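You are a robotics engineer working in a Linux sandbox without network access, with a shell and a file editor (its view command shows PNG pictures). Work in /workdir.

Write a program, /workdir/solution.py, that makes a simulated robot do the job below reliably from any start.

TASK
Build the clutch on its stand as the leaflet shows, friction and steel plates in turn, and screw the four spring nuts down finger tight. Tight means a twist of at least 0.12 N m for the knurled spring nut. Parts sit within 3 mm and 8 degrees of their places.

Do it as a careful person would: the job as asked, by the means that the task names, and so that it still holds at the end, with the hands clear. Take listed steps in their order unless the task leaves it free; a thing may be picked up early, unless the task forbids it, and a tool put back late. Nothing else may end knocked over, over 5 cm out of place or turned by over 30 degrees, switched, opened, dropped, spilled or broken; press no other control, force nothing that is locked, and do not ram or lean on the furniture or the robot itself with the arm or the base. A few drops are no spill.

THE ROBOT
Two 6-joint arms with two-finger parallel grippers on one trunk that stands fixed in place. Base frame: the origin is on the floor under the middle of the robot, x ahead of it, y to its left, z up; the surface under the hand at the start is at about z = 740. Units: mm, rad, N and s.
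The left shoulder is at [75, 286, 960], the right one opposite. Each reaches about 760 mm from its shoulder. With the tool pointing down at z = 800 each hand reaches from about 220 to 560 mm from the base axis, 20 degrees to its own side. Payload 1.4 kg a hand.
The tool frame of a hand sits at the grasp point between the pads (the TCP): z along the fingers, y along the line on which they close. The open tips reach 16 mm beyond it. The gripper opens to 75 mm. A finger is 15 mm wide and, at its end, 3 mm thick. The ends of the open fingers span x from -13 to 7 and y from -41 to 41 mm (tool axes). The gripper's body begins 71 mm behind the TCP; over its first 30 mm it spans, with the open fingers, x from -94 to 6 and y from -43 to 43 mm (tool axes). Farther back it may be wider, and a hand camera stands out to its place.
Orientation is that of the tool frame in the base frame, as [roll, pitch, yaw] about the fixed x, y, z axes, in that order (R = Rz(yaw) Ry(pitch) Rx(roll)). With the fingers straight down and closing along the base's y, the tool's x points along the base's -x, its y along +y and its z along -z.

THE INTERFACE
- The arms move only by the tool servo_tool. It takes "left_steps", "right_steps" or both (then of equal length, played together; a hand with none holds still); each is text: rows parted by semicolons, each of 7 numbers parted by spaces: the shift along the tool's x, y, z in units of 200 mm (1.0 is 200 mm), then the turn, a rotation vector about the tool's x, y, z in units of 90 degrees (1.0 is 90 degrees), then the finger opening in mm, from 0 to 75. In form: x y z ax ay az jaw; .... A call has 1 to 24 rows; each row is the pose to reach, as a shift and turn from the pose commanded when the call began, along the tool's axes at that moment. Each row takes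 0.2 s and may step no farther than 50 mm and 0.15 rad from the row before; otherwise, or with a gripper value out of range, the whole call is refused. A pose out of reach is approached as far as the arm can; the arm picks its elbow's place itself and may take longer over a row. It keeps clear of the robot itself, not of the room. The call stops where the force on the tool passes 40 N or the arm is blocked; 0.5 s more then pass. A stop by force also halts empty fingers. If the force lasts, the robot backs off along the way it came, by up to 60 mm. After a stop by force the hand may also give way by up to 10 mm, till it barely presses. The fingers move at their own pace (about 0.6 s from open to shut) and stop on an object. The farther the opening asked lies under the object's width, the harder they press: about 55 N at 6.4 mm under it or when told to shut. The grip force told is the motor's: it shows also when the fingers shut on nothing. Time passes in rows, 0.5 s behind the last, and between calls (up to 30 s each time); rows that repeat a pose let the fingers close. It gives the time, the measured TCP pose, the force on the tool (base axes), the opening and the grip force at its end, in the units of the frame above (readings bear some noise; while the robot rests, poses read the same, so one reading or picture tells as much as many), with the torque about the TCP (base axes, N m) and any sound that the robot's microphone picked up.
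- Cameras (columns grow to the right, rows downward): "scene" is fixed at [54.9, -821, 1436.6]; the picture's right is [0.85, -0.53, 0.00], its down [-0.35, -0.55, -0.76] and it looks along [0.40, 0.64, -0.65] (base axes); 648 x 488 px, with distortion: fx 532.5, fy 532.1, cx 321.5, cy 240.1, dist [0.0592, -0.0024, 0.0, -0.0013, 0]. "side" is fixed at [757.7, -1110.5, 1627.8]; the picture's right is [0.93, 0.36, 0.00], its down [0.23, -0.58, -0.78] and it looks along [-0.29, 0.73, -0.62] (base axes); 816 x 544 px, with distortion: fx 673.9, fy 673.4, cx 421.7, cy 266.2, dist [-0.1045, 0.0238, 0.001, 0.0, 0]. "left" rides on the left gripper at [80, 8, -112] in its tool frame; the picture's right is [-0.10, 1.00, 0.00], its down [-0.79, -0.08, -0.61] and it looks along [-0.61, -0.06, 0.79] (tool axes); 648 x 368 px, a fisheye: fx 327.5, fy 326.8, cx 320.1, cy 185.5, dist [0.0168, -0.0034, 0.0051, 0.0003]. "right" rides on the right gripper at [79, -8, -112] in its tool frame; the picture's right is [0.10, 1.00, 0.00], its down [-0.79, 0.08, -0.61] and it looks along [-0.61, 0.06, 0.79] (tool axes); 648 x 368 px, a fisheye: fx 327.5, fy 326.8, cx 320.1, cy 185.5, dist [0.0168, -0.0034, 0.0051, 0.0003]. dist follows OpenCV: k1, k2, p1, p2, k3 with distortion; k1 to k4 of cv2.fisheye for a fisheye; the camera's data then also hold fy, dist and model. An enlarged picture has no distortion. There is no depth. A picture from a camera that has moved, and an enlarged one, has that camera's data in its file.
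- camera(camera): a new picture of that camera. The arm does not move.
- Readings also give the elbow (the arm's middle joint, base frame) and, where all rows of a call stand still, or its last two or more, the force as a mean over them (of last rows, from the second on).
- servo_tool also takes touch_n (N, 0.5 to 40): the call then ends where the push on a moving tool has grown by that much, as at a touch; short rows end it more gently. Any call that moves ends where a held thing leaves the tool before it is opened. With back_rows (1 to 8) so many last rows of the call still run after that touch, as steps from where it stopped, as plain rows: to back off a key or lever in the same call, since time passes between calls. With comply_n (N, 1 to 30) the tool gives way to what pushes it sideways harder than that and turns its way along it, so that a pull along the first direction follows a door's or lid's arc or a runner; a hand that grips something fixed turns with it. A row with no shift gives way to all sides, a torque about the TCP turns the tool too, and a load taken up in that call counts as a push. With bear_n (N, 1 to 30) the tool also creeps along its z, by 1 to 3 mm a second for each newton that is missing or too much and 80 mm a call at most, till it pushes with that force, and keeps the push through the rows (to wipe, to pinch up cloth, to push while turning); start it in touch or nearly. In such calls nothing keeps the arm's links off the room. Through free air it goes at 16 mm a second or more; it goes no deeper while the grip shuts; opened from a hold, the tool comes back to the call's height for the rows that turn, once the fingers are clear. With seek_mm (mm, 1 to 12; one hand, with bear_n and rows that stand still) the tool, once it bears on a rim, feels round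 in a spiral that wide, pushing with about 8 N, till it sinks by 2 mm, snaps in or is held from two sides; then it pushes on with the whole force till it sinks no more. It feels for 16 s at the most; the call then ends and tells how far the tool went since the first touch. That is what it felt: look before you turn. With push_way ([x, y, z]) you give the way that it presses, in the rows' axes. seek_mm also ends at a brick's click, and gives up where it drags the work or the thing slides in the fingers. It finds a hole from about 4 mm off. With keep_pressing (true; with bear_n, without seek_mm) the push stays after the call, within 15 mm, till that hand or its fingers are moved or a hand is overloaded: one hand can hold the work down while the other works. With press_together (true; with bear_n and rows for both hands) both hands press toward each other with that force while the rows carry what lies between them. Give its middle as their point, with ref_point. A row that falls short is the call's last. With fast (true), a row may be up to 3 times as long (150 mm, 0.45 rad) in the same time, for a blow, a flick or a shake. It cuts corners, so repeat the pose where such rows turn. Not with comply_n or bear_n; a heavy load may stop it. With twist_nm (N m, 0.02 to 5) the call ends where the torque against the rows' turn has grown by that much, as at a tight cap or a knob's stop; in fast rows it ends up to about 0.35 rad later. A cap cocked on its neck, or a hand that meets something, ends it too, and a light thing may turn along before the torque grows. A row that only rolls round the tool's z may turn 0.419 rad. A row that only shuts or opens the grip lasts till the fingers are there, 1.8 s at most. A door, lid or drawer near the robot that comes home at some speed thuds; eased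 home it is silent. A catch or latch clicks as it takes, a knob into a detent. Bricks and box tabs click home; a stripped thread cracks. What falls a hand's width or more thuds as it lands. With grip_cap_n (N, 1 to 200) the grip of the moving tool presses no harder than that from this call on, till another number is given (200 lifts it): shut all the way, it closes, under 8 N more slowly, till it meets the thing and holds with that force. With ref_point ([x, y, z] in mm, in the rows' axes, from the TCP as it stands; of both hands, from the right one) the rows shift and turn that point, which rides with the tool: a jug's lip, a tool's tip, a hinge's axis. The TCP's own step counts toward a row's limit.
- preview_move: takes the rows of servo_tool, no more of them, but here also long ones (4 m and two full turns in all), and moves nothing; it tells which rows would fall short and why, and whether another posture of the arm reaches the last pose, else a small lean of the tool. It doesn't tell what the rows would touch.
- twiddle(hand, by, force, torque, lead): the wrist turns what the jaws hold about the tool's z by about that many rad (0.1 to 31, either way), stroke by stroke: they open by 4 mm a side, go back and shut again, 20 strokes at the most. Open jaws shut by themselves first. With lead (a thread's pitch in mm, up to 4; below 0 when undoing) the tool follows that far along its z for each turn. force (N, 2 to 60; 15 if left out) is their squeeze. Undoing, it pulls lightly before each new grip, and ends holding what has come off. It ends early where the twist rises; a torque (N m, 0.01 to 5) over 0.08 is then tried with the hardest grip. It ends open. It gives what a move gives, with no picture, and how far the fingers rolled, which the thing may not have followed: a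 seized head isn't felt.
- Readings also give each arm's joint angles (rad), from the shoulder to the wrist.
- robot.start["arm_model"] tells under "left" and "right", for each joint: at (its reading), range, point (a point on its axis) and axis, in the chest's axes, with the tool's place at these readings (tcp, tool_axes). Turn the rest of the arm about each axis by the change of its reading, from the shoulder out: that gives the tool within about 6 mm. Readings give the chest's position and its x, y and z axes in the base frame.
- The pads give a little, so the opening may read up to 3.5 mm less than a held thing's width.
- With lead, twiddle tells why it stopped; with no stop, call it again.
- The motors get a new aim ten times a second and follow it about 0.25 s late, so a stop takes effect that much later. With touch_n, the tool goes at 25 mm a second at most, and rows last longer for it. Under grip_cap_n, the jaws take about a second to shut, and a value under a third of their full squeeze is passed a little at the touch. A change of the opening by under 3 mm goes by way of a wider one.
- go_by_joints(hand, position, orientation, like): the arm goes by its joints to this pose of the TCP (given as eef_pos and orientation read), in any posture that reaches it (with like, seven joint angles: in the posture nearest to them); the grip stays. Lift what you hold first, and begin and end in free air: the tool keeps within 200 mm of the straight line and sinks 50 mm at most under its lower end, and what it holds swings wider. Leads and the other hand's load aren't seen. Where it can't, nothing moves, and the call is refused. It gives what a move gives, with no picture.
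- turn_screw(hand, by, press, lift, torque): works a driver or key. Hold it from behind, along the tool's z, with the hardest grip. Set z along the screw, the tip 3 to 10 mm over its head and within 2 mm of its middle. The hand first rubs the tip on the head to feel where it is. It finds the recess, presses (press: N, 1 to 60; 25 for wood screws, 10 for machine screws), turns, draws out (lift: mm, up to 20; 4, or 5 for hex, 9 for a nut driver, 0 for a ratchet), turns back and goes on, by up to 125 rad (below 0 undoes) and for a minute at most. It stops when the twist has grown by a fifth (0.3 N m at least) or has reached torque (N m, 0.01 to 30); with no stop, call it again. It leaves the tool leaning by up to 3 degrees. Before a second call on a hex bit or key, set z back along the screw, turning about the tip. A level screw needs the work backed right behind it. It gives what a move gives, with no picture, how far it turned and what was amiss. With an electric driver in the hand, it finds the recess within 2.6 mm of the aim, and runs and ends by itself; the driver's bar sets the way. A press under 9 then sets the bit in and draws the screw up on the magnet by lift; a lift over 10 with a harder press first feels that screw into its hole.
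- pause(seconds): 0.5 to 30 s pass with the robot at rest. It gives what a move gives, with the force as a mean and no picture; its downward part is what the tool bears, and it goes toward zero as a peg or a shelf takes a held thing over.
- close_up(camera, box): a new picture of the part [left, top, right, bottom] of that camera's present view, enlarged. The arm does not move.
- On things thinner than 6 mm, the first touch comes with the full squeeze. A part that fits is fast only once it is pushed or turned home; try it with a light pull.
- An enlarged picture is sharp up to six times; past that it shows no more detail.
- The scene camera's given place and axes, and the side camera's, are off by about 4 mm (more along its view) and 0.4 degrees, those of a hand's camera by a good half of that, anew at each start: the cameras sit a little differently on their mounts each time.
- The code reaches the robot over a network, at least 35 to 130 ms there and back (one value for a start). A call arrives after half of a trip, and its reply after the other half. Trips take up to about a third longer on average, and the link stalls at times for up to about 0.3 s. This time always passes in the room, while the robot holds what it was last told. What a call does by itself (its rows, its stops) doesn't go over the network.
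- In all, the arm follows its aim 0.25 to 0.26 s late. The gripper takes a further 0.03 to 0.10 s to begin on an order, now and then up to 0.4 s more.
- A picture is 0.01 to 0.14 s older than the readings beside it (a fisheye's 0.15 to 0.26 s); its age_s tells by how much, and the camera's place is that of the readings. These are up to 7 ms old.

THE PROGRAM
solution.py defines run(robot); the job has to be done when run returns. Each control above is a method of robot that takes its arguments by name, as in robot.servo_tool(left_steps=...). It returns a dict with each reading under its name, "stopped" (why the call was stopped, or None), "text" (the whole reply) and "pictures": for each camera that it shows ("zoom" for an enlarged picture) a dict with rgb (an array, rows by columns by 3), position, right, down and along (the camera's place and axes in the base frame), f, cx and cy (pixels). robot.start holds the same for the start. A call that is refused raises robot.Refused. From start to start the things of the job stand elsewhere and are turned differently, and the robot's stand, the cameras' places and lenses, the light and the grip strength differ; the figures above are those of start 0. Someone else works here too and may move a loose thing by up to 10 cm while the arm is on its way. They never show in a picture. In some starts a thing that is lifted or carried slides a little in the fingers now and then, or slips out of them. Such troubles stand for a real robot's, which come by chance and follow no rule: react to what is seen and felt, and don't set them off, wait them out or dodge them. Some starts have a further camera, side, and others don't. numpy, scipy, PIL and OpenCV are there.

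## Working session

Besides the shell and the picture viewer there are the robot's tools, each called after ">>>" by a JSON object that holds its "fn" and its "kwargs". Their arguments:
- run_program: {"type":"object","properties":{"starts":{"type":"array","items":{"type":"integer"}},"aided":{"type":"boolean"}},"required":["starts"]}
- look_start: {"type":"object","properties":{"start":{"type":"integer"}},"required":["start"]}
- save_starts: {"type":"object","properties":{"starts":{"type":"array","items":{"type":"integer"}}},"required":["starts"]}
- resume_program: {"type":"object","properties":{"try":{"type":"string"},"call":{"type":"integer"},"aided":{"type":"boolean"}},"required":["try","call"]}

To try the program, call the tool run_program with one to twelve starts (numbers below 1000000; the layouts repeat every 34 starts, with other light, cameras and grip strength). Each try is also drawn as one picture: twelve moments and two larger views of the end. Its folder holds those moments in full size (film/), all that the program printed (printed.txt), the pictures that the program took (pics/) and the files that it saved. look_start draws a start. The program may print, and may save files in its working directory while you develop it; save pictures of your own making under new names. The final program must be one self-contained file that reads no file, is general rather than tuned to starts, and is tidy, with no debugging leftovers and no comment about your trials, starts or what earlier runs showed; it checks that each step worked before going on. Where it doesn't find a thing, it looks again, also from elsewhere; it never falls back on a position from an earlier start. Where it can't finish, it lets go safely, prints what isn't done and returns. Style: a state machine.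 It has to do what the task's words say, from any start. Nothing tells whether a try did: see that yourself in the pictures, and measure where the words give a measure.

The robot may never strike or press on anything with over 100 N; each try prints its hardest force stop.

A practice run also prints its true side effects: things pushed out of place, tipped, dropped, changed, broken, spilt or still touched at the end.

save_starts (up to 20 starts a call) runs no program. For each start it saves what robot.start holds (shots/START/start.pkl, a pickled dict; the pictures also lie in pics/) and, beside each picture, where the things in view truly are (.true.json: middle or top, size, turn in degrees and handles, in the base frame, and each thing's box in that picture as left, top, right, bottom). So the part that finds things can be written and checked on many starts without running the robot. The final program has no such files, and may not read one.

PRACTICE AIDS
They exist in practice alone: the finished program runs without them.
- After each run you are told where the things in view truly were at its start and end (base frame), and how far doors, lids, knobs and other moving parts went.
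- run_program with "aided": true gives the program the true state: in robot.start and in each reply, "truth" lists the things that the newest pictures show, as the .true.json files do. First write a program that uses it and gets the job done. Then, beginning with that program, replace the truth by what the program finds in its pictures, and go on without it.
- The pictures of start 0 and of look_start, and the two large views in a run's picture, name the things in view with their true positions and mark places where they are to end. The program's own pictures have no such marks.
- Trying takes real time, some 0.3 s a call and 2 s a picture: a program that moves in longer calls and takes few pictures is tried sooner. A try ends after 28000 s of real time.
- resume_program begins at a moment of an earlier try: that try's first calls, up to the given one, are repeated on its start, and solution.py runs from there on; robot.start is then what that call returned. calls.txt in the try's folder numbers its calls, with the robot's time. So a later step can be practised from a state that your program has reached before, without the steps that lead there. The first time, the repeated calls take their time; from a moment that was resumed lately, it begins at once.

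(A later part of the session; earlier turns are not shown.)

```bash
cd /workdir; cat src/c_vision.py src/d_arm.py
```

```text
# ---------------------------------------------------------------------------
# Vision: fitting shapes to the edges in a picture.
# ---------------------------------------------------------------------------

def eye_of(picture):
    axes = np.array([picture["right"], picture["down"], picture["along"]], float).T
    return pose(picture["position"], rot(rotvec(axes)))


class View:
    """An undistorted picture, the pose of its camera, and solids that stand in the way."""

    def __init__(self, picture, eye, blockers=()):
        self.eye, self.blockers = eye, list(blockers)
        self.f, self.centre = picture["f"], np.array([picture["cx"], picture["cy"]])
        self.rgb = cv2.GaussianBlur(picture["rgb"].astype(np.float32), (0, 0), 0.8)
        self.tone = 8 * np.sqrt(self.rgb + 6)
        self.size = np.array(self.rgb.shape[1::-1])

    def project(self, points):
        local = (np.atleast_2d(points) - self.eye[:3, 3]) @ self.eye[:3, :3]
        return self.f * local[:, :2] / np.maximum(local[:, 2:], 1e-3) + self.centre

    def rays(self, pixels):
        flat = (np.atleast_2d(pixels) - self.centre) / self.f
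        return np.c_[flat, np.ones(len(flat))] @ self.eye[:3, :3].T

    def at_height(self, pixels, z):
        rays = self.rays(pixels)
        return self.eye[:3, 3] + rays * (z - self.eye[2, 3]) / np.minimum(rays[:, 2:], -1e-3)

    def scale(self, point):
        """Pixels to the mm at a point."""
        return self.f / max((point - self.eye[:3, 3]) @ self.eye[:3, 2], 1)

    def inside(self, pixels, margin=4):
        return ((pixels > margin) & (pixels < self.size - 1 - margin)).all(1)

    def shows(self, points, others=()):
        seen = self.inside(self.project(points))
        for solids, skin in ((self.blockers, -1.2), (others, Shape.SKIN)):
            for shape, T in solids:
                back = inv(T)
                seen[seen] = ~shape.hides(carry(back, self.eye[:3, 3]), carry(back, points[seen]), skin)
        return seen

    def sample(self, image, pixels):
        pixels = pixels.astype(np.float32)
        return cv2.remap(image, pixels[..., 0], pixels[..., 1], cv2.INTER_LINEAR, borderMode=cv2.BORDER_REPLICATE)

    def outline(self, body, T):
        """Edges in view of a body (shapes with their poses in its frame) at T: points, pixels, normals."""
        solids = [(shape, T @ local) for shape, local in body]
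        points, ahead = [], []
        for k, (shape, place) in enumerate(solids):
            edge, tangent = shape.edges(carry(inv(place), self.eye[:3, 3]))
            seen = self.shows(carry(place, edge), solids[:k] + solids[k + 1:])
            points.append(carry(place, edge[seen]))
            ahead.append(carry(place, edge[seen] + 0.01 * tangent[seen]))
        points, ahead = np.vstack(points), np.vstack(ahead)
        pixels = self.project(points)
        along = unit(self.project(ahead) - pixels)
        return points, pixels, np.c_[along[:, 1], -along[:, 0]]

    def nearest_edges(self, pixels, normals, reach):
        """Along each normal: the offset of the likeliest edge, and its strength."""
        span = int(np.ceil(reach)) + 2
        steps = np.arange(-span, span + 1)
        line = pixels[:, None] + steps[:, None] * normals[:, None]
        aside = 1.5 * normals[:, None, ::-1] * (1, -1)
        profile = sum(self.sample(self.tone, line + k * aside) for k in (-1, 0, 1)) / 3
        slope = norm(profile[:, 2:] - profile[:, :-2], axis=2)
        a, b, c = slope[:, :-2], slope[:, 1:-1], slope[:, 2:]
        strength = b / (b + 12) * ((b >= a) & (b >= c) & (b > 2.5))
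        best = (strength * np.exp(-1.5 * (steps[2:-2] / reach) ** 2)).argmax(1)
        a, b, c, strength = (m[np.arange(len(best)), best] for m in (a, b, c, strength))
        return steps[2:-2][best] + 0.5 * (a - c) / np.minimum(a - 2 * b + c, -1e-6) * (strength > 0), strength

    def edge_maps(self, shrink):
        """For eight directions, how strong an edge runs near each pixel of the shrunken picture."""
        small = cv2.resize(self.tone, None, fx=1 / shrink, fy=1 / shrink, interpolation=cv2.INTER_AREA)
        gx, gy = cv2.Sobel(small, -1, 1, 0) / 4, cv2.Sobel(small, -1, 0, 1) / 4
        maps = np.array([norm(np.cos(a) * gx + np.sin(a) * gy, axis=2) for a in np.arange(8) * np.pi / 8])
        maps = np.maximum(maps - 0.7 * np.roll(maps, 4, 0) - 1, 0)
        return np.array([cv2.GaussianBlur(m / (m + 12), (0, 0), 0.9) for m in maps], np.float32)


class Fit:
    """A pose found in a picture; match tells how well the shape's edges are borne out."""

    def __init__(self, T, match=0.0, count=0, information=None):
        self.T, self.match, self.count, self.information = T, match, count, information


def refine(views, body, T, expected, doubt, reaches=(8, 5, 3, 2, 2)):
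    """Draws the body's edges onto the pictures' edges. doubt: mm along and degrees about x, y, z."""
    prior = np.diag(1 / (np.array(doubt, float) * [1, 1, 1, DEG, DEG, DEG]) ** 2)
    for reach in reaches:
        found = []
        for view in views:
            points, pixels, normals = view.outline(body, T)
            if len(points):
                offset, strength = view.nearest_edges(pixels, normals, reach)
                found.append((view, carry(inv(T), points), pixels + offset[:, None] * normals, normals, strength))
        strength = np.concatenate([f[4] for f in found] + [[]])
        if len(strength) < 12:
            return Fit(T)
        for width in np.maximum(0.7, reach * np.array([0.7, 0.5, 0.4, 0.3])):
            errors, rows = [], []
            for view, local, goal, normals, _ in found:
                points = carry(T, local)
                pixels = view.project(points)
                depth = (points - view.eye[:3, 3]) @ view.eye[:3, 2]
                pull = np.c_[view.f * normals, -(normals * (pixels - view.centre)).sum(1)] @ view.eye[:3, :3].T
                pull /= depth[:, None]
                errors.append(((pixels - goal) * normals).sum(1))
                rows.append(np.c_[pull, np.cross(points - T[:3, 3], pull)])
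            error, J = np.concatenate(errors), np.vstack(rows)
            weight = strength / (1 + (error / width) ** 2) ** 2 * min(1, 150 / len(error)) / width ** 2
            information = J.T @ (J * weight[:, None])
            pull = J.T @ (weight * error) + prior @ step_to(expected, T)
            T = nudged(T, -np.linalg.solve(information + prior, pull))
    return Fit(T, float(np.mean(strength * np.exp(-0.5 * error ** 2))), len(error), information)


def scan(view, body, guesses, span, grain):
    """Slides each guess over the picture by up to span mm, in steps of grain mm; best first."""
    scale = view.scale(guesses[0][:3, 3])
    shrink = max(1.0, grain * scale)
    reach = int(np.ceil(span * scale / shrink))
    maps = np.pad(view.edge_maps(shrink), ((0, 0), (reach + 1,) * 2, (reach + 1,) * 2))
    windows = np.lib.stride_tricks.sliding_window_view(maps, (2 * reach + 1,) * 2, (1, 2))
    results = []
    for T in guesses:
        _, pixels, normals = view.outline(body, T)
        if len(pixels) < 12:
            continue
        some = slice(None, None, len(pixels) // 400 + 1)
        u, v = np.round((pixels[some] + 0.5) / shrink + 0.5).astype(int).T
        direction = np.round(np.arctan2(normals[some, 1], normals[some, 0]) * 8 / np.pi).astype(int) % 8
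        score = windows[direction, v, u].mean(0)
        row, column = np.unravel_index(score.argmax(), score.shape)
        middle = view.project(T[:3, 3]) + shrink * np.array([column - reach, row - reach])
        place = view.eye[:3, 3] + view.rays(middle)[0] * view.f / view.scale(T[:3, 3])
        results.append(Fit(pose(place, T[:3, :3]), score.max(), len(pixels)))
    return sorted(results, key=lambda fit: -fit.match)


def polish(view, body, T, expected, doubt, depths=(-4, -2, 0, 2, 4)):
    """The best of the fits that begin at several depths along the line of sight."""
    sight = unit(T[:3, 3] - view.eye[:3, 3])
    fits = [refine([view], body, pose(sight * depth) @ T, expected, doubt, (8, 5, 3, 2)) for depth in depths]
    return refine([view], body, max(fits, key=lambda fit: fit.match).T, expected, doubt, (3, 2, 2))


# ---------------------------------------------------------------------------
# One arm: soft joints with friction, read at the motors, and a camera on the hand.
# ---------------------------------------------------------------------------

class Trouble(Exception):
    """A step did not work out."""


class Arm:
    FRICTION = np.array([0.33, 0.9, 0.8, 0.7, 0.45, 0.4]) * DEG  # how far each joint trails its aim
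    QUIVER = np.array([0.35, 0.9, -0.75, 0.6, 0.45, 0.4]) * DEG  # a wobble that frees the joints of it
    BACKLASH = np.array([0.14, 0, 0, 0, 0, 0.08]) * DEG          # how far each link trails its motor
    SWING = 2, 2, 1.7, 1.4, 1.1, 0.7, 0
    WIDE = 140, 0, 507, 367

    def __init__(self, robot, side):
        start = robot.start
        self.robot, self.side = robot, side
        self.chain = Chain(start["arm_model"][side], np.array(start["chest position"]))
        self.q = self.chain.zero
        self.play, self.sag = np.zeros(6), np.zeros(6)
        self.read(start)
        self.aim = self.q.copy()
        self.jaw = float(np.clip(self.opening, 0, 75))
        self.offsets, self.shift = np.zeros(6), np.zeros(3)
        picture = start["pictures"].get(side) or robot.camera(camera=side)["pictures"][side]
        self.mount = inv(self.chain.tool(self.q)) @ eye_of(picture)
        self.lens = picture["f"], np.array([picture["cx"], picture["cy"]]), np.array(picture["rgb"].shape[1::-1])

    def read(self, reply):
        R = Rotation.from_euler("xyz", reply[self.side + "_orientation"]).as_matrix()
        rough = np.array(reply[self.side + "_joint angles"])[Chain.JOINTS]
        q, reached = self.chain.solve(pose(reply[self.side + "_eef_pos"], R)[None], rough)
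        q = q[0] if reached[0] and np.abs(q[0] - rough).max() < DEG else rough
        self.play = np.clip(self.play - (q - self.q), -self.BACKLASH, self.BACKLASH)
        self.q = q
        self.opening = reply[self.side + "_opening"]
        self.squeeze = reply[self.side + "_gripper_force"]
        self.force = np.array(reply[self.side + "_ft_force"])
        self.torque = np.array(reply[self.side + "_ft_torque"])

    @property
    def links(self):
        return self.q + self.play

    @property
    def tool(self):
        return self.tool_at(self.links)

    def tool_at(self, links):
        return pose(self.shift) @ self.chain.tool(links + self.offsets)

    def bearing(self, point):
        """The yaw at which the hand points from the arm's base to the point."""
        dx, dy = point[:2] - self.chain.points[0, :2]
        return np.arctan2(dy, dx) / DEG

    def solve(self, targets, seed=None):
        """Link angles that bring the true tool to the targets, and the degrees to spare at the limits."""
        targets = pose(-self.shift) @ np.array(targets).reshape(-1, 4, 4)
        q, reached = self.chain.solve(targets, None if seed is None else seed + self.offsets)
        q -= self.offsets
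        elbow = self.chain.frames(q)[1][:, 1:4]
        bend = np.arccos((unit(elbow[:, 1] - elbow[:, 0]) * unit(elbow[:, 2] - elbow[:, 1])).sum(1).clip(-1, 1))
        spare = np.minimum(np.minimum(q - self.chain.low, self.chain.high - q).min(1) / DEG - 3, bend / DEG - 22)
        return q, np.where(reached, spare, -90)

    def angles_for(self, targets):
        for seed in (self.links, None):
            q, spare = self.solve(targets, seed)
            if spare.min() > -2:
                return q
        raise Trouble("a pose is out of reach")

    def send(self, aims, jaws=None, **options):
        """Plays joint aims as rows, splitting steps that are too long. Tells why it stopped, if it did."""
        jaws = np.broadcast_to(self.jaw if jaws is None else np.clip(jaws, 0, 75), len(aims))
        limit = np.array([47, 0.14]) * (3 if options.get("fast") else 1)
        rows, last = [], self.aim
        for aim, jaw in zip(aims, jaws):
            count = 1
            while True:
                piece = np.linspace(last, aim, count + 1)
                T = self.chain.tool(piece)
                step = inv(T[:-1]) @ T[1:]
                length = max(norm(step[:, :3, 3], axis=1).max() / limit[0],
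                             norm(rotvec(step[:, :3, :3]), axis=1).max() / limit[1])
                if length <= 1:
                    break
                count = max(count + 1, int(count * length))
            rows += [(q, jaw) for q in piece[1:]]
            last = aim
        for first in range(0, len(rows), 24):
            batch = rows[first:first + 24]
            steps = inv(self.chain.tool(self.aim)) @ self.chain.tool(np.array([q for q, _ in batch]))
            numbers = np.c_[steps[:, :3, 3] / 200, rotvec(steps[:, :3, :3]) / (np.pi / 2), [j for _, j in batch]]
            text = "; ".join(" ".join("%.6f" % x for x in row) for row in numbers)
            reply = self.robot.servo_tool(**{self.side + "_steps": text}, **options)
            self.read(reply)
            self.aim, self.jaw = batch[-1]
            stopped = reply["stopped"] or ("out of reach" in reply["text"] and "out of reach")
            if stopped:
                self.aim = self.q.copy()
                return stopped
        return None

    def move(self, aims, jaws=None, **options):
        stopped = self.send(aims, jaws, **options)
        if stopped:
            raise Trouble(stopped)

    def grip(self, jaw, **options):
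        self.move([self.aim] * 2, jaw, **options)

    def line(self, target, count):
        """Link angles along the straight line to target."""
        start = self.tool
        return self.angles_for([nudged(start, step_to(start, target) * k / count) for k in range(1, count + 1)])

    def rush(self, path, jaw=None):
        """Goes along the link angles to within a few mm, aiming beyond each by the joints' friction."""
        path = np.array(path)
        ways = np.clip(np.diff(np.vstack([self.links, path]), axis=0) / (0.5 * DEG), -1, 1)
        self.move(np.repeat(path + self.sag + ways * self.FRICTION, 2, axis=0), jaw)

    def quiver(self, path, jaw=None):
        """Goes along the link angles, one to a row, with a wobble that dies away at the end."""
        swing = np.r_[np.full(len(path), self.SWING[0]), self.SWING]
        swing[-2::-2] *= -1
        path = np.vstack([path] + [path[-1]] * len(self.SWING))
        self.move(path + self.sag + swing[:, None] * self.QUIVER, jaw)
        self.play = np.zeros(6)

    def glide(self, target, jaw=None, pace=10):
        """Goes straight toward target, and tells how far from it the tool came to rest."""
        self.quiver(self.line(target, int(np.clip(norm(target[:3, 3] - self.tool[:3, 3]) / pace + 1, 1, 16))), jaw)
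        return self.tool[:3, 3] - target[:3, 3]

    def settle(self, target, within=(0.8, 1.0), jaw=None, tries=4):
        """Comes to within so many mm, level and in height, of a target in free air."""
        goal = self.angles_for([target])[0]
        for _ in range(tries):
            long_way = norm(target[:3, 3] - self.tool[:3, 3]) > 8
            miss = self.glide(target, jaw)
            if norm(miss) > 25:
                raise Trouble("something is in the hand's way")
            self.aim = self.aim - (0.9 if norm(miss) > 4 else 0.25 if long_way else 0.6) * (goal - self.links)
            if norm(miss[:2]) < within[0] and abs(miss[2]) < within[1]:
                break
        return miss

    def nodded(self, links, height):
        """The link angles after the shoulder alone has raised the tool by height."""
        reach = norm(self.tool_at(links)[:2, 3] - self.chain.points[0, :2]) - 20
        return links - np.eye(6)[1] * height / reach

    def dip(self, depth):
        """Lowers the tool by the shoulder alone, so that friction holds the other joints where they are."""
        before = self.tool[2, 3]
        first = self.aim + np.eye(6)[1] * self.FRICTION[1]
        self.move(np.linspace(first, self.nodded(first, -depth), 5))
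        return before - self.tool[2, 3]

    def bear(self, force, **options):
        """Presses straight down. Tells how far the tool sank."""
        before = self.tool
        way = self.chain.tool(self.q)[:3, :3].T @ -EZ
        self.send([self.aim] * 2, bear_n=force, push_way=[float(x) for x in way], **options)
        self.aim = self.q + self.sag
        return before[2, 3] - self.tool[2, 3]

    def look(self, point=None, radius=None):
        """An enlarged picture of the ball about point, or of the middle of the camera's view."""
        tool = self.tool
        eye, box = tool @ self.mount, self.WIDE
        if point is not None:
            f, centre, size = self.lens
            local = carry(inv(eye), point)
            middle = centre + f * np.arctan2(norm(local[:2]), local[2]) * unit(local[:2])
            half = np.clip(f * np.arctan(radius / norm(local)), 54, size[1] / 2 - 1)
            middle = np.clip(middle, half, size - 1 - half)
            box = np.r_[middle - half, middle + half]
        picture = self.robot.close_up(camera=self.side, box=[int(x) for x in box])["pictures"]["zoom"]
        return View(picture, eye, [(shape, tool @ T) for shape, T in fingers(self.opening) + alone(PALM)])

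    def find_fingers(self):
        """Learns from the open fingers' outline how the camera sits on the hand."""
        view = self.look()
        view.eye, view.blockers, body = self.mount, [], fingers(75)
        rough = scan(view, body, [np.eye(4)], 7, 0.5)[0]
        fit = refine([view], body, rough.T, np.eye(4), [3, 3, 3, 0.3, 0.3, 0.3], (6, 4, 3, 2, 2))
        if fit.match > 0.4:
            self.mount = inv(fit.T) @ self.mount
        return fit.match > 0.4
```

```bash
cd /workdir; cat src/e_room.py src/f_plan.py exp/dev.py exp/h1.py
```

```text
# ---------------------------------------------------------------------------
# The room: what stands where, and how much space it leaves the hand.
# ---------------------------------------------------------------------------

BLADE = np.array([(6.5, -60), (6, 15.5), (-4, 15.5), (-94, -42)])  # a finger's outline in the tool's x and z


def pinch_point(tilt, reach):
    """The middle of the pads, in the tool's frame, at reach above their lowest point."""
    height = BLADE @ -np.array([np.sin(tilt * DEG), np.cos(tilt * DEG)])
    low = height.argmin()
    sides = [np.arange(low, -1, -1), np.arange(low, len(BLADE))]
    x, z = np.mean([[np.interp(height[low] + reach, height[side], BLADE[side, k]) for k in (0, 1)]
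                    for side in sides], axis=0)
    return np.array([x, 0, z])


def hand_points(opening):
    """Points on the fingers, the gripper's body and the camera, in the tool's frame."""
    along = np.array([0, 0.04, 0.08, 0.13, 0.2, 0.28, 0.36, 0.45, 0.55, 0.7, 0.85, 1])[:, None]
    x, z = np.vstack([BLADE[1] + along * (BLADE[0] - BLADE[1]), BLADE[2] + along * (BLADE[3] - BLADE[2]),
                      np.c_[np.zeros(7), np.linspace(15.5, -44, 7)]]).T
    back = np.interp(-z, [-15.5, 0, 12, 30, 48], [2.6, 5, 7, 14.5, 22])
    blades = [np.c_[x, side * (opening / 2 + y) + 0 * x, z] for side in (-1, 1) for y in (0, back)]
    body = [(x, y, z) for x in (-94, -44, 8) for y in (-60, -30, 0, 30, 60) for z in (-55, -100)]
    camera = [(x, y, z) for x, z in ((50, -95), (80, -100), (102, -118), (95, -135)) for y in (-30, -10, 10, 30)]
    wrist = [(-44 + 45 * np.cos(a), 45 * np.sin(a), z) for a in np.arange(6) * np.pi / 3 for z in (-150, -240)]
    return np.vstack(blades + [body, camera, wrist])


class Part:
    def __init__(self, kind, T):
        self.kind, self.T = kind, T
        self.misses = []

    @property
    def middle(self):
        return carry(self.T, EZ * self.kind.height / 2)

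    @property
    def upright(self):
        return tilt_of(self.T) < 10

    def skin(self):
        """Points on the part's outside, in its own frame."""
        a = np.arange(12) * np.pi / 6
        return np.vstack([np.c_[x + r * np.cos(a), y + r * np.sin(a), z + 0 * a]
                          for x, y, _, r, *ends in self.kind.bulk[:2] for z in ends])

    def rings(self):
        if self.upright:
            rings = self.kind.bulk.copy()
            rings[:, :2] = carry(self.T, rings[:, :3] * (1, 1, 0))[:, :2]
            rings[:, 4:] += self.T[2, 3]
            return rings
        points = carry(self.T, self.skin())
        radius = norm((points - self.middle)[:, :2], axis=1).max()
        return np.array([ring(0, 0.85 * radius, points[:, 2].min(), points[:, 2].max(), *self.middle[:2])])


class Room:
    """The bench, measured from the stand, and the parts: loose ones, and those built onto the stand."""

    BOARD, TABLE = -16, -26  # heights below the top of the stand's base
    BODY = 174, 480, 945      # the arms' controller keeps the hands out of this box about the trunk

    def __init__(self, stand):
        self.stand = stand
        self.board = self.leaflet = None
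        self.loose, self.built, self.bumps = [], [], []

    def shift(self, stand):
        """Takes a new measurement of the stand, and what is built on it along."""
        for part in self.built:
            part.T = stand @ inv(self.stand) @ part.T
        self.stand = stand

    def floor(self, point):
        x0, x1, y0, y1 = self.board
        on_board = x0 < point[0] < x1 and y0 < point[1] < y1
        return self.stand[2, 3] + (self.BOARD if on_board else self.TABLE)

    def clearance(self, points, without=(), lifted=0.0):
        """For each set of points, the least distance to the things in the room."""
        x, y, z = np.moveaxis(points, -1, 0)
        sx, sy, sz = self.stand[:3, 3]
        x0, x1, y0, y1 = self.board

        def gap(aside, above):
            return np.hypot(np.maximum(aside, 0), np.maximum(above, 0)) + np.minimum(np.maximum(aside, above), 0)

        gaps = [z - sz - self.TABLE + lifted,
                gap(np.maximum.reduce([x0 - x, x - x1, y0 - y, y - y1]), z - sz - self.BOARD) + lifted,
                gap(np.maximum(abs(x - sx), abs(y - sy)) - 61, z - sz),
                gap(np.maximum(self.leaflet + 0.34 * (z - sz - self.TABLE) - x, abs(y - sy) - 260), z - sz - 300),
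                gap(np.minimum(y - y0 + 150, y1 + 40 - y), z - sz - 90),
                gap(np.maximum(x - self.BODY[0], abs(y) - self.BODY[1]), z - self.BODY[2]) + 4]
        rings = [[ring(0, 20.8, 0, sz + 10, sx, sy), ring(0, 8.4, 0, sz + 42.5, sx, sy)] + self.bumps]
        rings += [part.rings() for part in self.loose + self.built if part not in without]
        least = np.minimum.reduce(gaps)
        for cx, cy, inner, outer, _, top in np.vstack(rings):
            near = (z < top + 30) & (abs(x - cx) < outer + 30) & (abs(y - cy) < outer + 30)
            radius = np.hypot(x[near] - cx, y[near] - cy)
            aside = np.maximum(radius - outer, inner - radius if inner else -np.inf)
            least[near] = np.minimum(least[near], gap(aside, z[near] - top))
        return least.min(-1)

    def space(self, poses, points, **options):
        """The clearance of points that ride with the tool, at each of the poses."""
        poses = np.array(poses).reshape(-1, 4, 4)
        return self.clearance(points @ poses[:, :3, :3].transpose(0, 2, 1) + poses[:, None, :3, 3], **options)

    def route(self, arm, goal, points, without=()):
        """Link angles that lead the arm to the pose goal, as low as leaves it clear of the room."""
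        start, end = arm.tool, arm.angles_for([goal])[0]
        needed = min(22, self.space([start, goal], points, without=without).min() - 1)
        best = -np.inf, None
        for rise in (0, 20, 45, 75, 110, 150, 200):
            height = min(start[2, 3], goal[2, 3]) + rise
            path = [arm.links] + [q for T in (start, goal) for q in self.above(arm, T, height)] + [end]
            fine = np.vstack([np.linspace(a, b, int(np.abs(b - a).max() / (1.5 * DEG)) + 2)
                              for a, b in zip(path, path[1:])])
            poses = arm.tool_at(fine)
            away = np.minimum(*(norm(poses[:, :3, 3] - T[:3, 3], axis=1) for T in (start, goal)))
            spare = (self.space(poses, points, without=without) - np.minimum(needed + away / 4, 22)).min()
            if spare >= 0:
                return path[1:]
            if spare > best[0]:
                best = spare, path[1:]
        if best[0] < -12:
            raise Trouble("no clear way for the arm")
        return best[1]

    @staticmethod
    def above(arm, T, height):
        """The link angles, if any, for a pose that high over T, drawn in or out as far as reach demands."""
        if height < T[2, 3] + 5:
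            return []
        outward = carry(spin(arm.bearing(T[:3, 3])), EX)
        lift = EZ * (height - T[2, 3])
        q, spare = arm.solve([pose(lift + outward * d) @ T for d in (0, -15, 15, -30, 30, -50, -80, -120)])
        return list(q[spare > 0][:1])


# ---------------------------------------------------------------------------
# Planning: how to take hold of a part, and how to hold it over its place.
# ---------------------------------------------------------------------------

TILTS = -25, -12, 0, 15, 30, 45
GAP = 5.5       # between each open finger and the part that it is about to take
LET_GO = 2.5    # between each finger and the part that it has let go of


class Grasp:
    """A tool pose in a part's frame, and the part's width between the pads."""

    def __init__(self, part, tool, width):
        self.local, self.width = inv(part.T) @ tool, width
        self.opening = min(75, width + 2 * GAP)


def hand_tilt(T):
    return np.arctan2(-T[..., 2, 0], -T[..., 2, 2]) / DEG


def hand_yaw(T):
    return np.arctan2(-T[..., 0, 1], T[..., 1, 1]) / DEG


def grasps(part):
    """The ways to pinch a part as it lies."""
    kind, found = part.kind, []
    if kind in (FRICTION_PLATE, STEEL_PLATE):
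        first, radius = (22.5, 44.9) if kind is FRICTION_PLATE else (15, 42.9)
        holds = [(carry(spin(a), (radius, 0, kind.pinch)), a + turn)
                 for a in np.arange(first, 360, kind.period) for turn in (-90, 90)]
    else:
        turns = np.arange(45, 360, 90) if kind is HUB else np.arange(0, 360, 15)
        holds = [(EZ * kind.pinch, a) for a in turns]
    for point, turn in holds:
        for tilt in TILTS:
            tool = part.T @ hand_pose(point, turn, tilt) @ pose(-pinch_point(tilt, kind.reach))
            found.append(Grasp(part, tool, kind.width))
    return found


def rate(room, arm, poses, opening, **options):
    """How good each tool pose is: by clearance, reach to spare and an easy posture. Below 0 it won't do."""
    poses = np.array(poses)
    spare = arm.solve(poses)[1]
    rating = np.full(len(poses), -10.0)
    able = spare > 0
    if able.any():
        poses = poses[able]
        space = room.space(poses, hand_points(opening), **options)
        askew = np.abs(wrap(hand_yaw(poses) - arm.bearing(poses[0, :3, 3]))) / 60 + np.abs(hand_tilt(poses) - 22) / 25
        rating[able] = np.where(space > 0, 6 + np.minimum(space, 5) + np.minimum(spare[able], 12) / 4 - askew, space - 1)
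    return rating


import pickle,os,base64,zlib,io,time
np.set_printoptions(precision=1,suppress=True,linewidth=220)
class Rec:
    """logs calls; n counts them as calls.txt does"""
    def __init__(s,r,n=0): s.r=r; s.start=r.start; s.Refused=r.Refused; s.n=n; s.t=0; s.truth=r.start.get('truth'); s.log=[]
    def __getattr__(s,name):
        if name.startswith('__'): raise AttributeError
        def call(**kw):
            r=getattr(s.r,name)(**kw); s.n+=1; s.t=r.get('t',s.t); s.last=r
            if r.get('pictures') and r.get('truth'): s.truth=r['truth']
            if r.get('stopped'): print('  [%d] stopped:'%s.n,r['stopped'])
            return r
        return call
def dump(job,name):
    rob=job.robot
    class P(pickle.Pickler):
        def persistent_id(s,o):
            if o is rob: return 'robot'
            if isinstance(o,(Kind,Shape)): return [k for k,v in globals().items() if v is o][0]
            if isinstance(o,type) and o.__name__ in globals() and o.__module__==Kind.__module__: return o.__name__
    b=io.BytesIO(); P(b,2).dump(job); open(name,'wb').write(b.getvalue())
def load(data,robot):
    class U(pickle.Unpickler):
        def persistent_load(s,k): return robot if k=='robot' else globals()[k]
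    return U(io.BytesIO(data)).load()
def overlay(view,items,name):
    im=np.clip(view.rgb*1.2,0,255).astype(np.uint8)
    for body,T in items:
        P,px,n=view.outline(body,T)
        if not len(P): continue
        off,st=view.nearest_edges(px,n,2)
        for u,o,s in zip(px,off,st):
            x,y=np.round(u).astype(int); im[y:y+2,x:x+2]=(0,255,0) if s>0 and abs(o)<1.0 else (255,0,255)
    cv2.imwrite(name+'.jpg',im[...,::-1])
def show(T): return step_to(np.eye(4),T)/[1,1,1,DEG,DEG,DEG]


NAMES={'bronze bush':BUSH,'clutch basket':BASKET,'thrust washer':WASHER,'clutch hub':HUB,'friction plate':FRICTION_PLATE,'steel plate':STEEL_PLATE,'pressure plate':PRESSURE_PLATE,'release bearing':BEARING,'clutch spring':SPRING,'lifter pin':PIN}
def calibrate(arms,obs,S0):
    def res(x):
        S=pose(x[18:21])@spin(x[21]); r=[]
        for k,a in enumerate(arms):
            o=[(l,M) for s,l,M in obs if s==a.side]
            if not o: continue
            T=pose(x[9*k+6:9*k+9])@a.chain.tool(np.array([l for l,_ in o])+x[9*k:9*k+6]*DEG)@a.mount
            r+=[step_to(S,t@M)/[2,2,2,.4*DEG,.4*DEG,.4*DEG] for t,(_,M) in zip(T,o)]
        return np.r_[np.ravel(r),x[:18]/np.tile([1,1,1,4,4,4,3,3,3],2)]
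    x=least_squares(res,np.r_[np.zeros(18),S0[:3,3],0],loss='soft_l1').x
    for k,a in enumerate(arms): a.offsets=x[9*k:9*k+6]*DEG; a.shift=x[9*k+6:9*k+9]
    return pose(x[18:21])@spin(x[21]),x
class J:
    def setup(s,robot):
        s.robot=robot; TR=robot.start['truth']
        s.R=R=Arm(robot,'right'); s.L=L=Arm(robot,'left'); arms=[R,L]
        print(R.find_fingers(),L.find_fingers())
        w=[t for t in TR if t['name']=='thrust washer'][0]['centre']
        S=S0=pose([w[0]+187,w[1]-112,762.]); obs=[]
        def go(a,Ts):
            q,ok=a.solve(Ts); ok=ok>0
            if not ok.any(): return False
            a.rush([q[ok.argmax()]]); return True
        for a,b in ((L,R),(R,L)):
            b.rush(b.angles_for([s.parking(b)]))
            az=a.bearing(S[:3,3])
            for yaw,tilt,lean in ((0,10,0),(-35,20,10),(35,20,-10),(0,-10,0),(-50,0,-15),(50,0,15),(0,35,0)):
                if not go(a,[hand_pose(S[:3,3],az+yaw*k,tilt+dt,lean*k)@pose([-x,0,-z]) for dt in(0,10,20) for k in (1,.6) for x,z in ((-40,135),(-60,190))]): continue
                v=a.look(S[:3,3]+[0,0,10],125 if len([o for o in obs if o[0]==a.side])<2 else 100)
                c=scan(v,alone(STAND),[S@spin(y) for y in (-6,0,6)],70,3)[0]
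                f=refine([v],alone(STAND),c.T,c.T,[20,20,20,5,5,5],(24,16,10,6,3,2,2))
                if f.match>0.3: obs.append((a.side,a.links,inv(v.eye)@f.T)); S,x=calibrate(arms,obs,S)
        s.room=room=Room(S); s.arm=R; G=S@inv(S0); print('S',show(G),S[:3,3])
        room.board=S[0,3]-225,S[0,3]+95,S[1,3]-440,S[1,3]+430; room.leaflet=S[0,3]+150
        for t in TR:
            k=NAMES[t['name']]
            room.loose.append(Part(k,G@pose(np.array(t['centre'])-[0,0,k.height/2])@spin(t['yaw'])))
        s.step=0; s.k=0
    def parking(s,a):
        k=1 if a.side=='left' else -1
        return hand_pose([200,k*560,1000],yaw=k*60)
def run(robot):
    robot=Rec(robot); j=J(); j.setup(robot); dump(j,'state.pkl'); print('calls',robot.n,robot.t)
    print(os.getcwd(),os.path.exists('/workdir/lib.py'))
```

```bash
cd /workdir; cat exp/h2.py; cat build.py lib.py mock.py sheet.py; nproc; free -g
```

```text
# kind, seat, entry, release
STEPS=[(BUSH,10,42.5,10),(BASKET,10,30,10),(WASHER,28,42.5,32.5),(HUB,19,40,19),(FRICTION_PLATE,22.75,44,42),(STEEL_PLATE,25.75,44,42.5),(FRICTION_PLATE,27.5,44,42),(STEEL_PLATE,30.5,44,42.5),(FRICTION_PLATE,32.3,44,42),(PRESSURE_PLATE,35.3,71.3,57),(BEARING,47.5,53,51)]+[(SPRING,42.3,71.3,44)]*4
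GATE={BUSH:39,BASKET:28.5,WASHER:39,HUB:30,FRICTION_PLATE:38.5,STEEL_PLATE:39,PRESSURE_PLATE:71.3,BEARING:52.3,SPRING:71.3}
class K(J):
    def pic(s,v,items,tag):
        s.k+=1; name='%03d_%s'%(s.k,tag.replace(' ','')); overlay(v,items,name)
        pickle.dump(dict(rgb=s.robot.last['pictures']['zoom']['rgb'],f=v.f,cx=v.centre[0],cy=v.centre[1],eye=v.eye,tool=s.arm.tool,opening=s.arm.opening,Ts=[T for _,T in items],built=[(p.kind.name,p.T) for p in s.room.built],stand=s.room.stand,truth=s.robot.truth),open(name+'.pk','wb'))
    def points(s,jaw=None):
        P=hand_points(s.arm.opening if jaw is None else max(jaw,s.arm.opening))
        return P if s.held is None else np.vstack([P,carry(s.hold,s.held.skin())])
    def go(s,goal,jaw=None): s.arm.rush(s.room.route(s.arm,goal,s.points(jaw)),jaw)
    def use(s,arm):
        if arm is not s.arm: s.go(s.parking(s.arm)); s.arm=arm
    def first(s,poses,jaw=None,need=8):
        ok=(s.arm.solve(poses)[1]>0)&(s.room.space(poses,s.points(jaw))>need)
        if not ok.any(): raise Trouble('no vantage')
        return poses[ok.argmax()]
    def vantage(s,tool,d,jaw=None):
        return s.first([pose(unit(EZ*(1-k)-tool[:3,2]*k)*d*m)@tool for m in (1,1.3,1.6) for k in (.6,.9,.3,0)],jaw)
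    def mate(s,kind):
        b={p.kind:p for p in s.room.built}
        return b.get({FRICTION_PLATE:BASKET,STEEL_PLATE:HUB,PRESSURE_PLATE:HUB,SPRING:HUB,NUT:HUB,BEARING:PRESSURE_PLATE,PIN:BEARING,BASKET:BUSH}.get(kind))
    def seat(s,step):
        kind,z=STEPS[step][:2]; m=s.mate(kind); S=s.room.stand
        T=inv(S)@m.T if m else np.eye(4)
        T=S@pose([*T[:2,3],z])@spin(yaw_of(T))
        if kind in(SPRING,NUT): T=T@pose([*POSTS[sum(p.kind is kind for p in s.room.built)],0])
        return T
    def places(s,arm,step,hold,width):
        kind,z,entry,release=STEPS[step]
        turns=np.arange(0,360,15 if kind in(BASKET,) else kind.period or 15)
        tools=np.array([raised(s.seat(step),release-z)@spin(a)@inv(hold) for a in turns])
        r=rate(s.room,arm,tools,width+2*LET_GO)
        r[arm.solve([raised(T,entry-release+10) for T in tools])[1]<0]=-10
        return turns[r.argmax()],r.max()
    def plan(s,step):
        kind=STEPS[step][0]; best=(0,)
        for part in [p for p in s.room.loose if p.kind is kind]:
            G=grasps(part)
            for arm in (s.R,s.L):
                r=rate(s.room,arm,[part.T@g.local for g in G],G[0].opening)
                for i in np.argsort(-r)[:25]:
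                    if r[i]<=max(0,best[0]): break
                    turn,rp=s.places(arm,step,inv(G[i].local),G[i].width)
                    sc=min(r[i],rp+2)-(arm is not s.arm) if rp>0 else 0
                    if sc>best[0]: best=(sc,arm,part,G[i])
        if len(best)==1: raise Trouble('no plan')
        return best[1:]
    def assembly(s):
        S=s.room.stand
        return alone(STAND)+[(p.kind.shape,inv(S)@p.T) for p in s.room.built]
    def measure(s,part,tag,doubt,span=12,turns=(0,),others=()):
        k=part.kind; v=s.arm.look(part.middle,k.radius+span+4); v.blockers+=list(others); b=alone(k.shape)
        c=scan(v,b,[part.T@spin(a) for a in turns],span,1 if k.large else .5)[0]
        f=polish(v,b,c.T,part.T,doubt)
        s.pic(v,[(b,f.T)],tag+k.name); print('  %s m=%.2f'%(tag,f.match),step_to(part.T,f.T)/[1,1,1,DEG,DEG,DEG]); return f
    def pick(s,arm,part,g):
        s.use(arm); k=part.kind; tool=part.T@g.local
        print('%d %s %s yaw %.0f tilt %.0f'%(s.step,k.name,arm.side,hand_yaw(tool),hand_tilt(tool)),'call',s.robot.n)
        V=s.vantage(tool,75 if k.large else 45,g.opening); s.go(V,g.opening); arm.settle(V,tries=1)
        f=s.measure(part,'see',[10,10,2.5,1,1,10],15,(-6,0,6) if k.period else (0,))
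        part.T=pose(f.T[:3,3])@spin(yaw_of(f.T)); tool=part.T@g.local
        e1=arm.settle(raised(tool,min(14,k.height-k.pinch+k.reach+4)),(1.5,1.5)); e2=arm.glide(raised(tool,-1),pace=5)-EZ
        if e2[2]>1: e2=np.r_[e2,arm.glide(raised(tool,-e2[2]*.7))-EZ*e2[2]*.7]
        arm.grip(max(0,g.width-8)); at=arm.tool
        print('  down',e1,e2,'shut',arm.tool[:3,3]-tool[:3,3],arm.opening,arm.squeeze)
        s.room.loose.remove(part); s.held=part; s.hold=inv(at)@part.T; s.width=g.width
        U=s.first([pose([-d*np.cos(hand_yaw(tool)*DEG),-d*np.sin(hand_yaw(tool)*DEG),45])@tool for d in (0,10,20,30)],need=-5)
        arm.rush(arm.angles_for([U])); e=arm.glide(U); arm.sag=(arm.angles_for([U])[0]-arm.links)*k.large; print('  lift',e,arm.force)
        s.inhand()
    def inhand(s):
        part=s.held; part.T=s.arm.tool@s.hold
        f=s.measure(part,'hand',[3,3,3,4,4,4],4); s.hold=inv(s.arm.tool)@f.T
    def true(s,k): return [ (t['centre'],t['yaw'],t['tilt']) for t in s.robot.truth if NAMES[t['name']] is k and norm(np.array(t['centre'][:2])-s.room.stand[:2,3])<60][-1:]
    def site(s,tag='site',doubt=[5,5,5,1,1,1],radius=85):
        S=s.room.stand; v=s.arm.look(S[:3,3]+EZ*25,radius)
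        if s.held: v.blockers.append((s.held.kind.shape,s.arm.tool@s.hold))
        b=s.assembly(); c=scan(v,b,[S],1.6*doubt[0],.7)[0]; f=refine([v],b,c.T,S,doubt)
        s.pic(v,[(b,f.T)],tag); print('  %s m=%.2f'%(tag,f.match),step_to(S,f.T)/[1,1,1,DEG,DEG,DEG]); s.room.shift(f.T); return v
    def place(s):
        arm=s.arm; part=s.held; k,z,entry,release=STEPS[s.step]
        turn,r=s.places(arm,s.step,s.hold,s.width)
        at=lambda h: raised(s.seat(s.step),h-z)@spin(turn)@inv(s.hold)
        top=max([42.5]+[p.T[2,3]-s.room.stand[2,3]+p.kind.height for p in s.room.built])
        H=at(top+(25 if k.large else 14)); print('  place r=%.1f yaw %.0f tilt %.0f'%(r,hand_yaw(H),hand_tilt(H)),'call',s.robot.n)
        if k in(BASKET,HUB,PRESSURE_PLATE): H=s.first([pose(-H[:3,2]*b)@H@pose([0,d,0]) for b in (0,20,40) for d in (115,-115)])
        s.go(H); arm.settle(H,tries=1); s.inhand(); s.site()
        if k in(BASKET,HUB,PRESSURE_PLATE): arm.settle(at(top+20),tries=1)
        gate=GATE[k]; bias=np.zeros(3)
        for attempt in range(3):
            for i in range(6):
                P=arm.tool_at(arm.nodded(arm.angles_for([pose(bias)@at(gate)])[0],3.5)); arm.settle(P,(9,9),tries=1)
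                if i==0: arm.settle(P,(1,1.5),tries=2)
                s.site('align',[1.5,1.5,1,.3,.3,.5],70 if k.large else 60)
                N=arm.tool_at(arm.nodded(arm.links,at(gate)[2,3]-arm.tool[2,3])); m=step_to(pose(bias)@at(gate)@s.hold,N@s.hold)/[1,1,1,DEG,DEG,DEG]
                gap=arm.tool[2,3]-at(gate)[2,3]; print('    miss',m,'gap %.1f'%gap,s.true(k))
                if norm(m[:2])<0.6 and gap>1: break
            if release>gate-2:
                h=release; e=[]; break
            d=arm.dip(gap+7); print('    dip %.1f gap %.1f'%(d,gap),arm.force); s.site('dipped',[1.5,1.5,1,.3,.3,.5],70); h=gate+arm.tool[2,3]-at(gate)[2,3]; print('    h %.1f'%h,s.true(k)); e=[]
            if h<gate-2: break
            arm.glide(raised(arm.tool,5)); bias=(1.2 if attempt==0 else -1.2)*carry(spin(hand_yaw(P)),EX)
        if h>release+1:
            e.append(arm.glide(at(release-1),pace=4)); h=release-1+e[-1][2]
        print('  down',*e,'h',h,arm.force)
        arm.grip(s.width+2*LET_GO); s.held=None; arm.sag=np.zeros(6)
        tool=arm.tool; arm.glide(raised(tool,max(top,entry)-h+5)); part.T=s.seat(s.step)@spin(turn)
        V=s.vantage(raised(tool,10),70); s.go(V)
        s.room.built.append(part); v=s.site('after'); s.room.built.pop()
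        v.blockers+=[(sh,s.room.stand@T) for sh,T in s.assembly()]
        f=refine([v],alone(k.shape),part.T,part.T,[2,2,4,3,3,4]); s.pic(v,[(alone(k.shape),f.T)],'built'+k.name)
        print('  built m=%.2f n=%d'%(f.match,f.count),show(inv(s.room.stand)@f.T),[ (t['centre'],t['yaw'],t['tilt']) for t in s.robot.truth if NAMES[t['name']] is k and norm(np.array(t['centre'][:2])-s.room.stand[:2,3])<60])
        if f.match<.2: raise Trouble('not built')
        if k.period: part.T=part.T@spin(yaw_of(inv(part.T)@f.T))
        s.room.built.append(part); s.step+=1
def resume(robot,path,cls=K):
    robot=Rec(robot); j=load(open(path,'rb').read(),robot); j.__class__=cls; robot.n=j.__dict__.get('n',26); j.__dict__.setdefault('held',None); return j
def save(j): j.n=j.robot.n; dump(j,'s%d.pkl'%j.n)
def run(robot):
    j=resume(robot,'/workdir/runs/018_start0/s51.pkl')
    while j.step<6:
        j.pick(*j.plan(j.step)); j.place(); save(j)
import sys,glob
s=''.join(open(f).read() for f in sorted(glob.glob('/workdir/src/[a-z]_*.py')))
for f in sys.argv[1:]: s+=open(f).read()
open('/workdir/solution.py','w').write(s)
"""dev: exec the source modules into one namespace, plus drawing helpers"""
import glob as _g
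for _f in sorted(_g.glob('/workdir/src/[a-z]_*.py')): exec(compile(open(_f).read(),_f,'exec'))
import pickle,sys,time,json,glob,os
from sheet import sheet
np.set_printoptions(precision=2,suppress=True,linewidth=200)
def draw(view,items,up=1,gain=1.0):
    im=np.clip(view.rgb*gain,0,255).astype(np.uint8)
    if up!=1: im=cv2.resize(im,None,fx=up,fy=up,interpolation=cv2.INTER_CUBIC)
    for body,T in items:
        P,px,n=view.outline(body,T)
        if not len(P): continue
        off,st=view.nearest_edges(px,n,2)
        for u,o,s in zip(px,off,st):
            c=(0,255,0) if s>0 and abs(o)<1.0 else (255,0,255)
            x,y=np.round((u+0.5)*up-0.5).astype(int); im[y:y+1+(up>1),x:x+1+(up>1)]=c
    return im
def one(shape): return [(shape,np.eye(4))]
def tune(build,params,data,doubt=[20,20,20,5,5,5],steps=(1.0,0.5,0.25),fixed=(),others=None):
    """data: list of [view,T]; coordinate search of the dimensions"""
    def total(p,keep=False):
        try: b=one(build(**p)); s=0
        except Exception: return 0
        for x in data:
            f=refine([x[0]],b,x[1],x[1],doubt,(3,2)); s+=f.match
            if keep: x[1]=f.T
        return s/len(data)
    best=total(params,True)
    for st in steps:
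        for k in params:
            if k in fixed: continue
            for sg in (1,-1):
                moved=False
                for _ in range(4):
                    p=dict(params); p[k]+=sg*st; s=total(p)
                    if s>best+1e-4: params=p; best=s; moved=True
                    else: break
                if moved: break
            best=total(params,True)
    print('%.3f'%best,{k:round(v,2) for k,v in params.items()},flush=True)
    return params
def pk(run,n):
    f=glob.glob(f'/workdir/runs/{run:03d}_*/{n:03d}_*.pk')[0]; d=pickle.load(open(f,'rb'))
    d['view']=View(d,d['eye'],[(sh,d['tool']@T) for sh,T in fingers(d['opening'])+alone(PALM)]); d['name']=f.split('/')[-1][4:-3]; return d
def show(T): return step_to(np.eye(4),T)/[1,1,1,DEG,DEG,DEG]
import sys,runpy,os,tempfile
sys.path.insert(0,'/workdir/exp'); sys.path.insert(0,'/workdir')
from core0 import *
from base import start
from tr import truth
class Refused(Exception): pass
class Mock:
    Refused=Refused
    def __init__(s,n):
        s.start=start(n); s.start['truth']=truth(n); s.t=0; s.n=0; s.pics=0
        s.ch={h:Chain(s.start['arm_model'][h]) for h in('left','right')}
        s.q={h:s.ch[h].q0.copy() for h in s.ch}; s.T={h:s.ch[h].T0.copy() for h in s.ch}; s.jaw={h:75 for h in s.ch}
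    def reply(s):
        s.n+=1; r=dict(stopped=None,text='',t=s.t,pictures={},truth=s.start['truth'])
        for h in s.ch:
            r.update({h+'_eef_pos':list(s.T[h][:3,3]),h+'_orientation':list(Rot.from_matrix(s.T[h][:3,:3]).as_euler('xyz')),h+'_joint angles':list(np.insert(s.q[h],2,0)),h+'_ft_force':[0,0,0],h+'_ft_torque':[0,0,0],h+'_opening':s.jaw[h],h+'_gripper_force':0})
        return r
    def servo_tool(s,**kw):
        for h in s.ch:
            if h+'_steps' not in kw: continue
            rows=np.array([[float(x) for x in r.split()] for r in kw[h+'_steps'].split(';')]); assert len(rows)<=24
            T0=s.T[h]; P=T0
            for r in rows:
                T=T0@pose(rotv(r[3:6]*np.pi/2),r[:3]*200); D=np.linalg.inv(P)@T; P=T
                k=3 if kw.get('fast') else 1
                assert np.linalg.norm(D[:3,3])<=50*k and np.linalg.norm(vrot(D[:3,:3]))<=0.15*k and 0<=r[6]<=75,'row too long'
                q=s.ch[h].ik(T,s.q[h])
                if q is None: print('MOCK: unreachable',h,T[:3,3])
                else: s.q[h]=q
                s.t+=0.2
            s.T[h]=T; s.jaw[h]=r[6]
        s.t+=0.5; return s.reply()
    def pause(s,seconds): s.t+=seconds; return s.reply()
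    def preview_move(s,**kw): return dict(text='')
    def twiddle(s,**kw): return s.reply()
    def camera(s,camera):
        p=dict(s.start['pictures'][camera]); s.pics+=1
        if camera in s.ch:
            C=s.T[camera]@np.linalg.inv(s.ch[camera].T0)@campose(p); p.update(position=C[:3,3],right=C[:3,0],down=C[:3,1],along=C[:3,2])
        return dict(pictures={camera:p},text='',truth=s.start['truth'])
    def close_up(s,camera,box):
        r=s.camera(camera); r['pictures']={'zoom':r['pictures'][camera]}; return r
if __name__=='__main__':
    for n in sys.argv[1:]:
        os.chdir('/workdir'); m=Mock(int(n)); os.chdir(tempfile.mkdtemp())
        runpy.run_path('/workdir/solution.py')['run'](m); print('mock ok',m.t,m.n,m.pics)
import sys, numpy as np
from PIL import Image, ImageDraw
def sheet(files, out, cols=3, scale=1.0, labels=None):
    ims=[Image.open(f).convert('RGB') if isinstance(f,str) else Image.fromarray(f) for f in files]
    ims=[i.resize((int(i.width*scale),int(i.height*scale)),Image.LANCZOS) for i in ims]
    w=max(i.width for i in ims); h=max(i.height for i in ims)
    rows=(len(ims)+cols-1)//cols
    S=Image.new('RGB',(w*cols,h*rows))
    d=ImageDraw.Draw(S)
    for k,i in enumerate(ims):
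        S.paste(i,((k%cols)*w,(k//cols)*h))
        l=labels[k] if labels else (files[k][-28:] if isinstance(files[k],str) else str(k))
        d.text(((k%cols)*w+3,(k//cols)*h+3),str(l),fill=(255,255,0))
    S.save(out)
if __name__=='__main__':
    sheet(sys.argv[4:],sys.argv[1],int(sys.argv[2]),float(sys.argv[3]))
2
               total        used        free      shared  buff/cache   available
Mem:               3           0           3           0           0           3
Swap:              0           0           0
```

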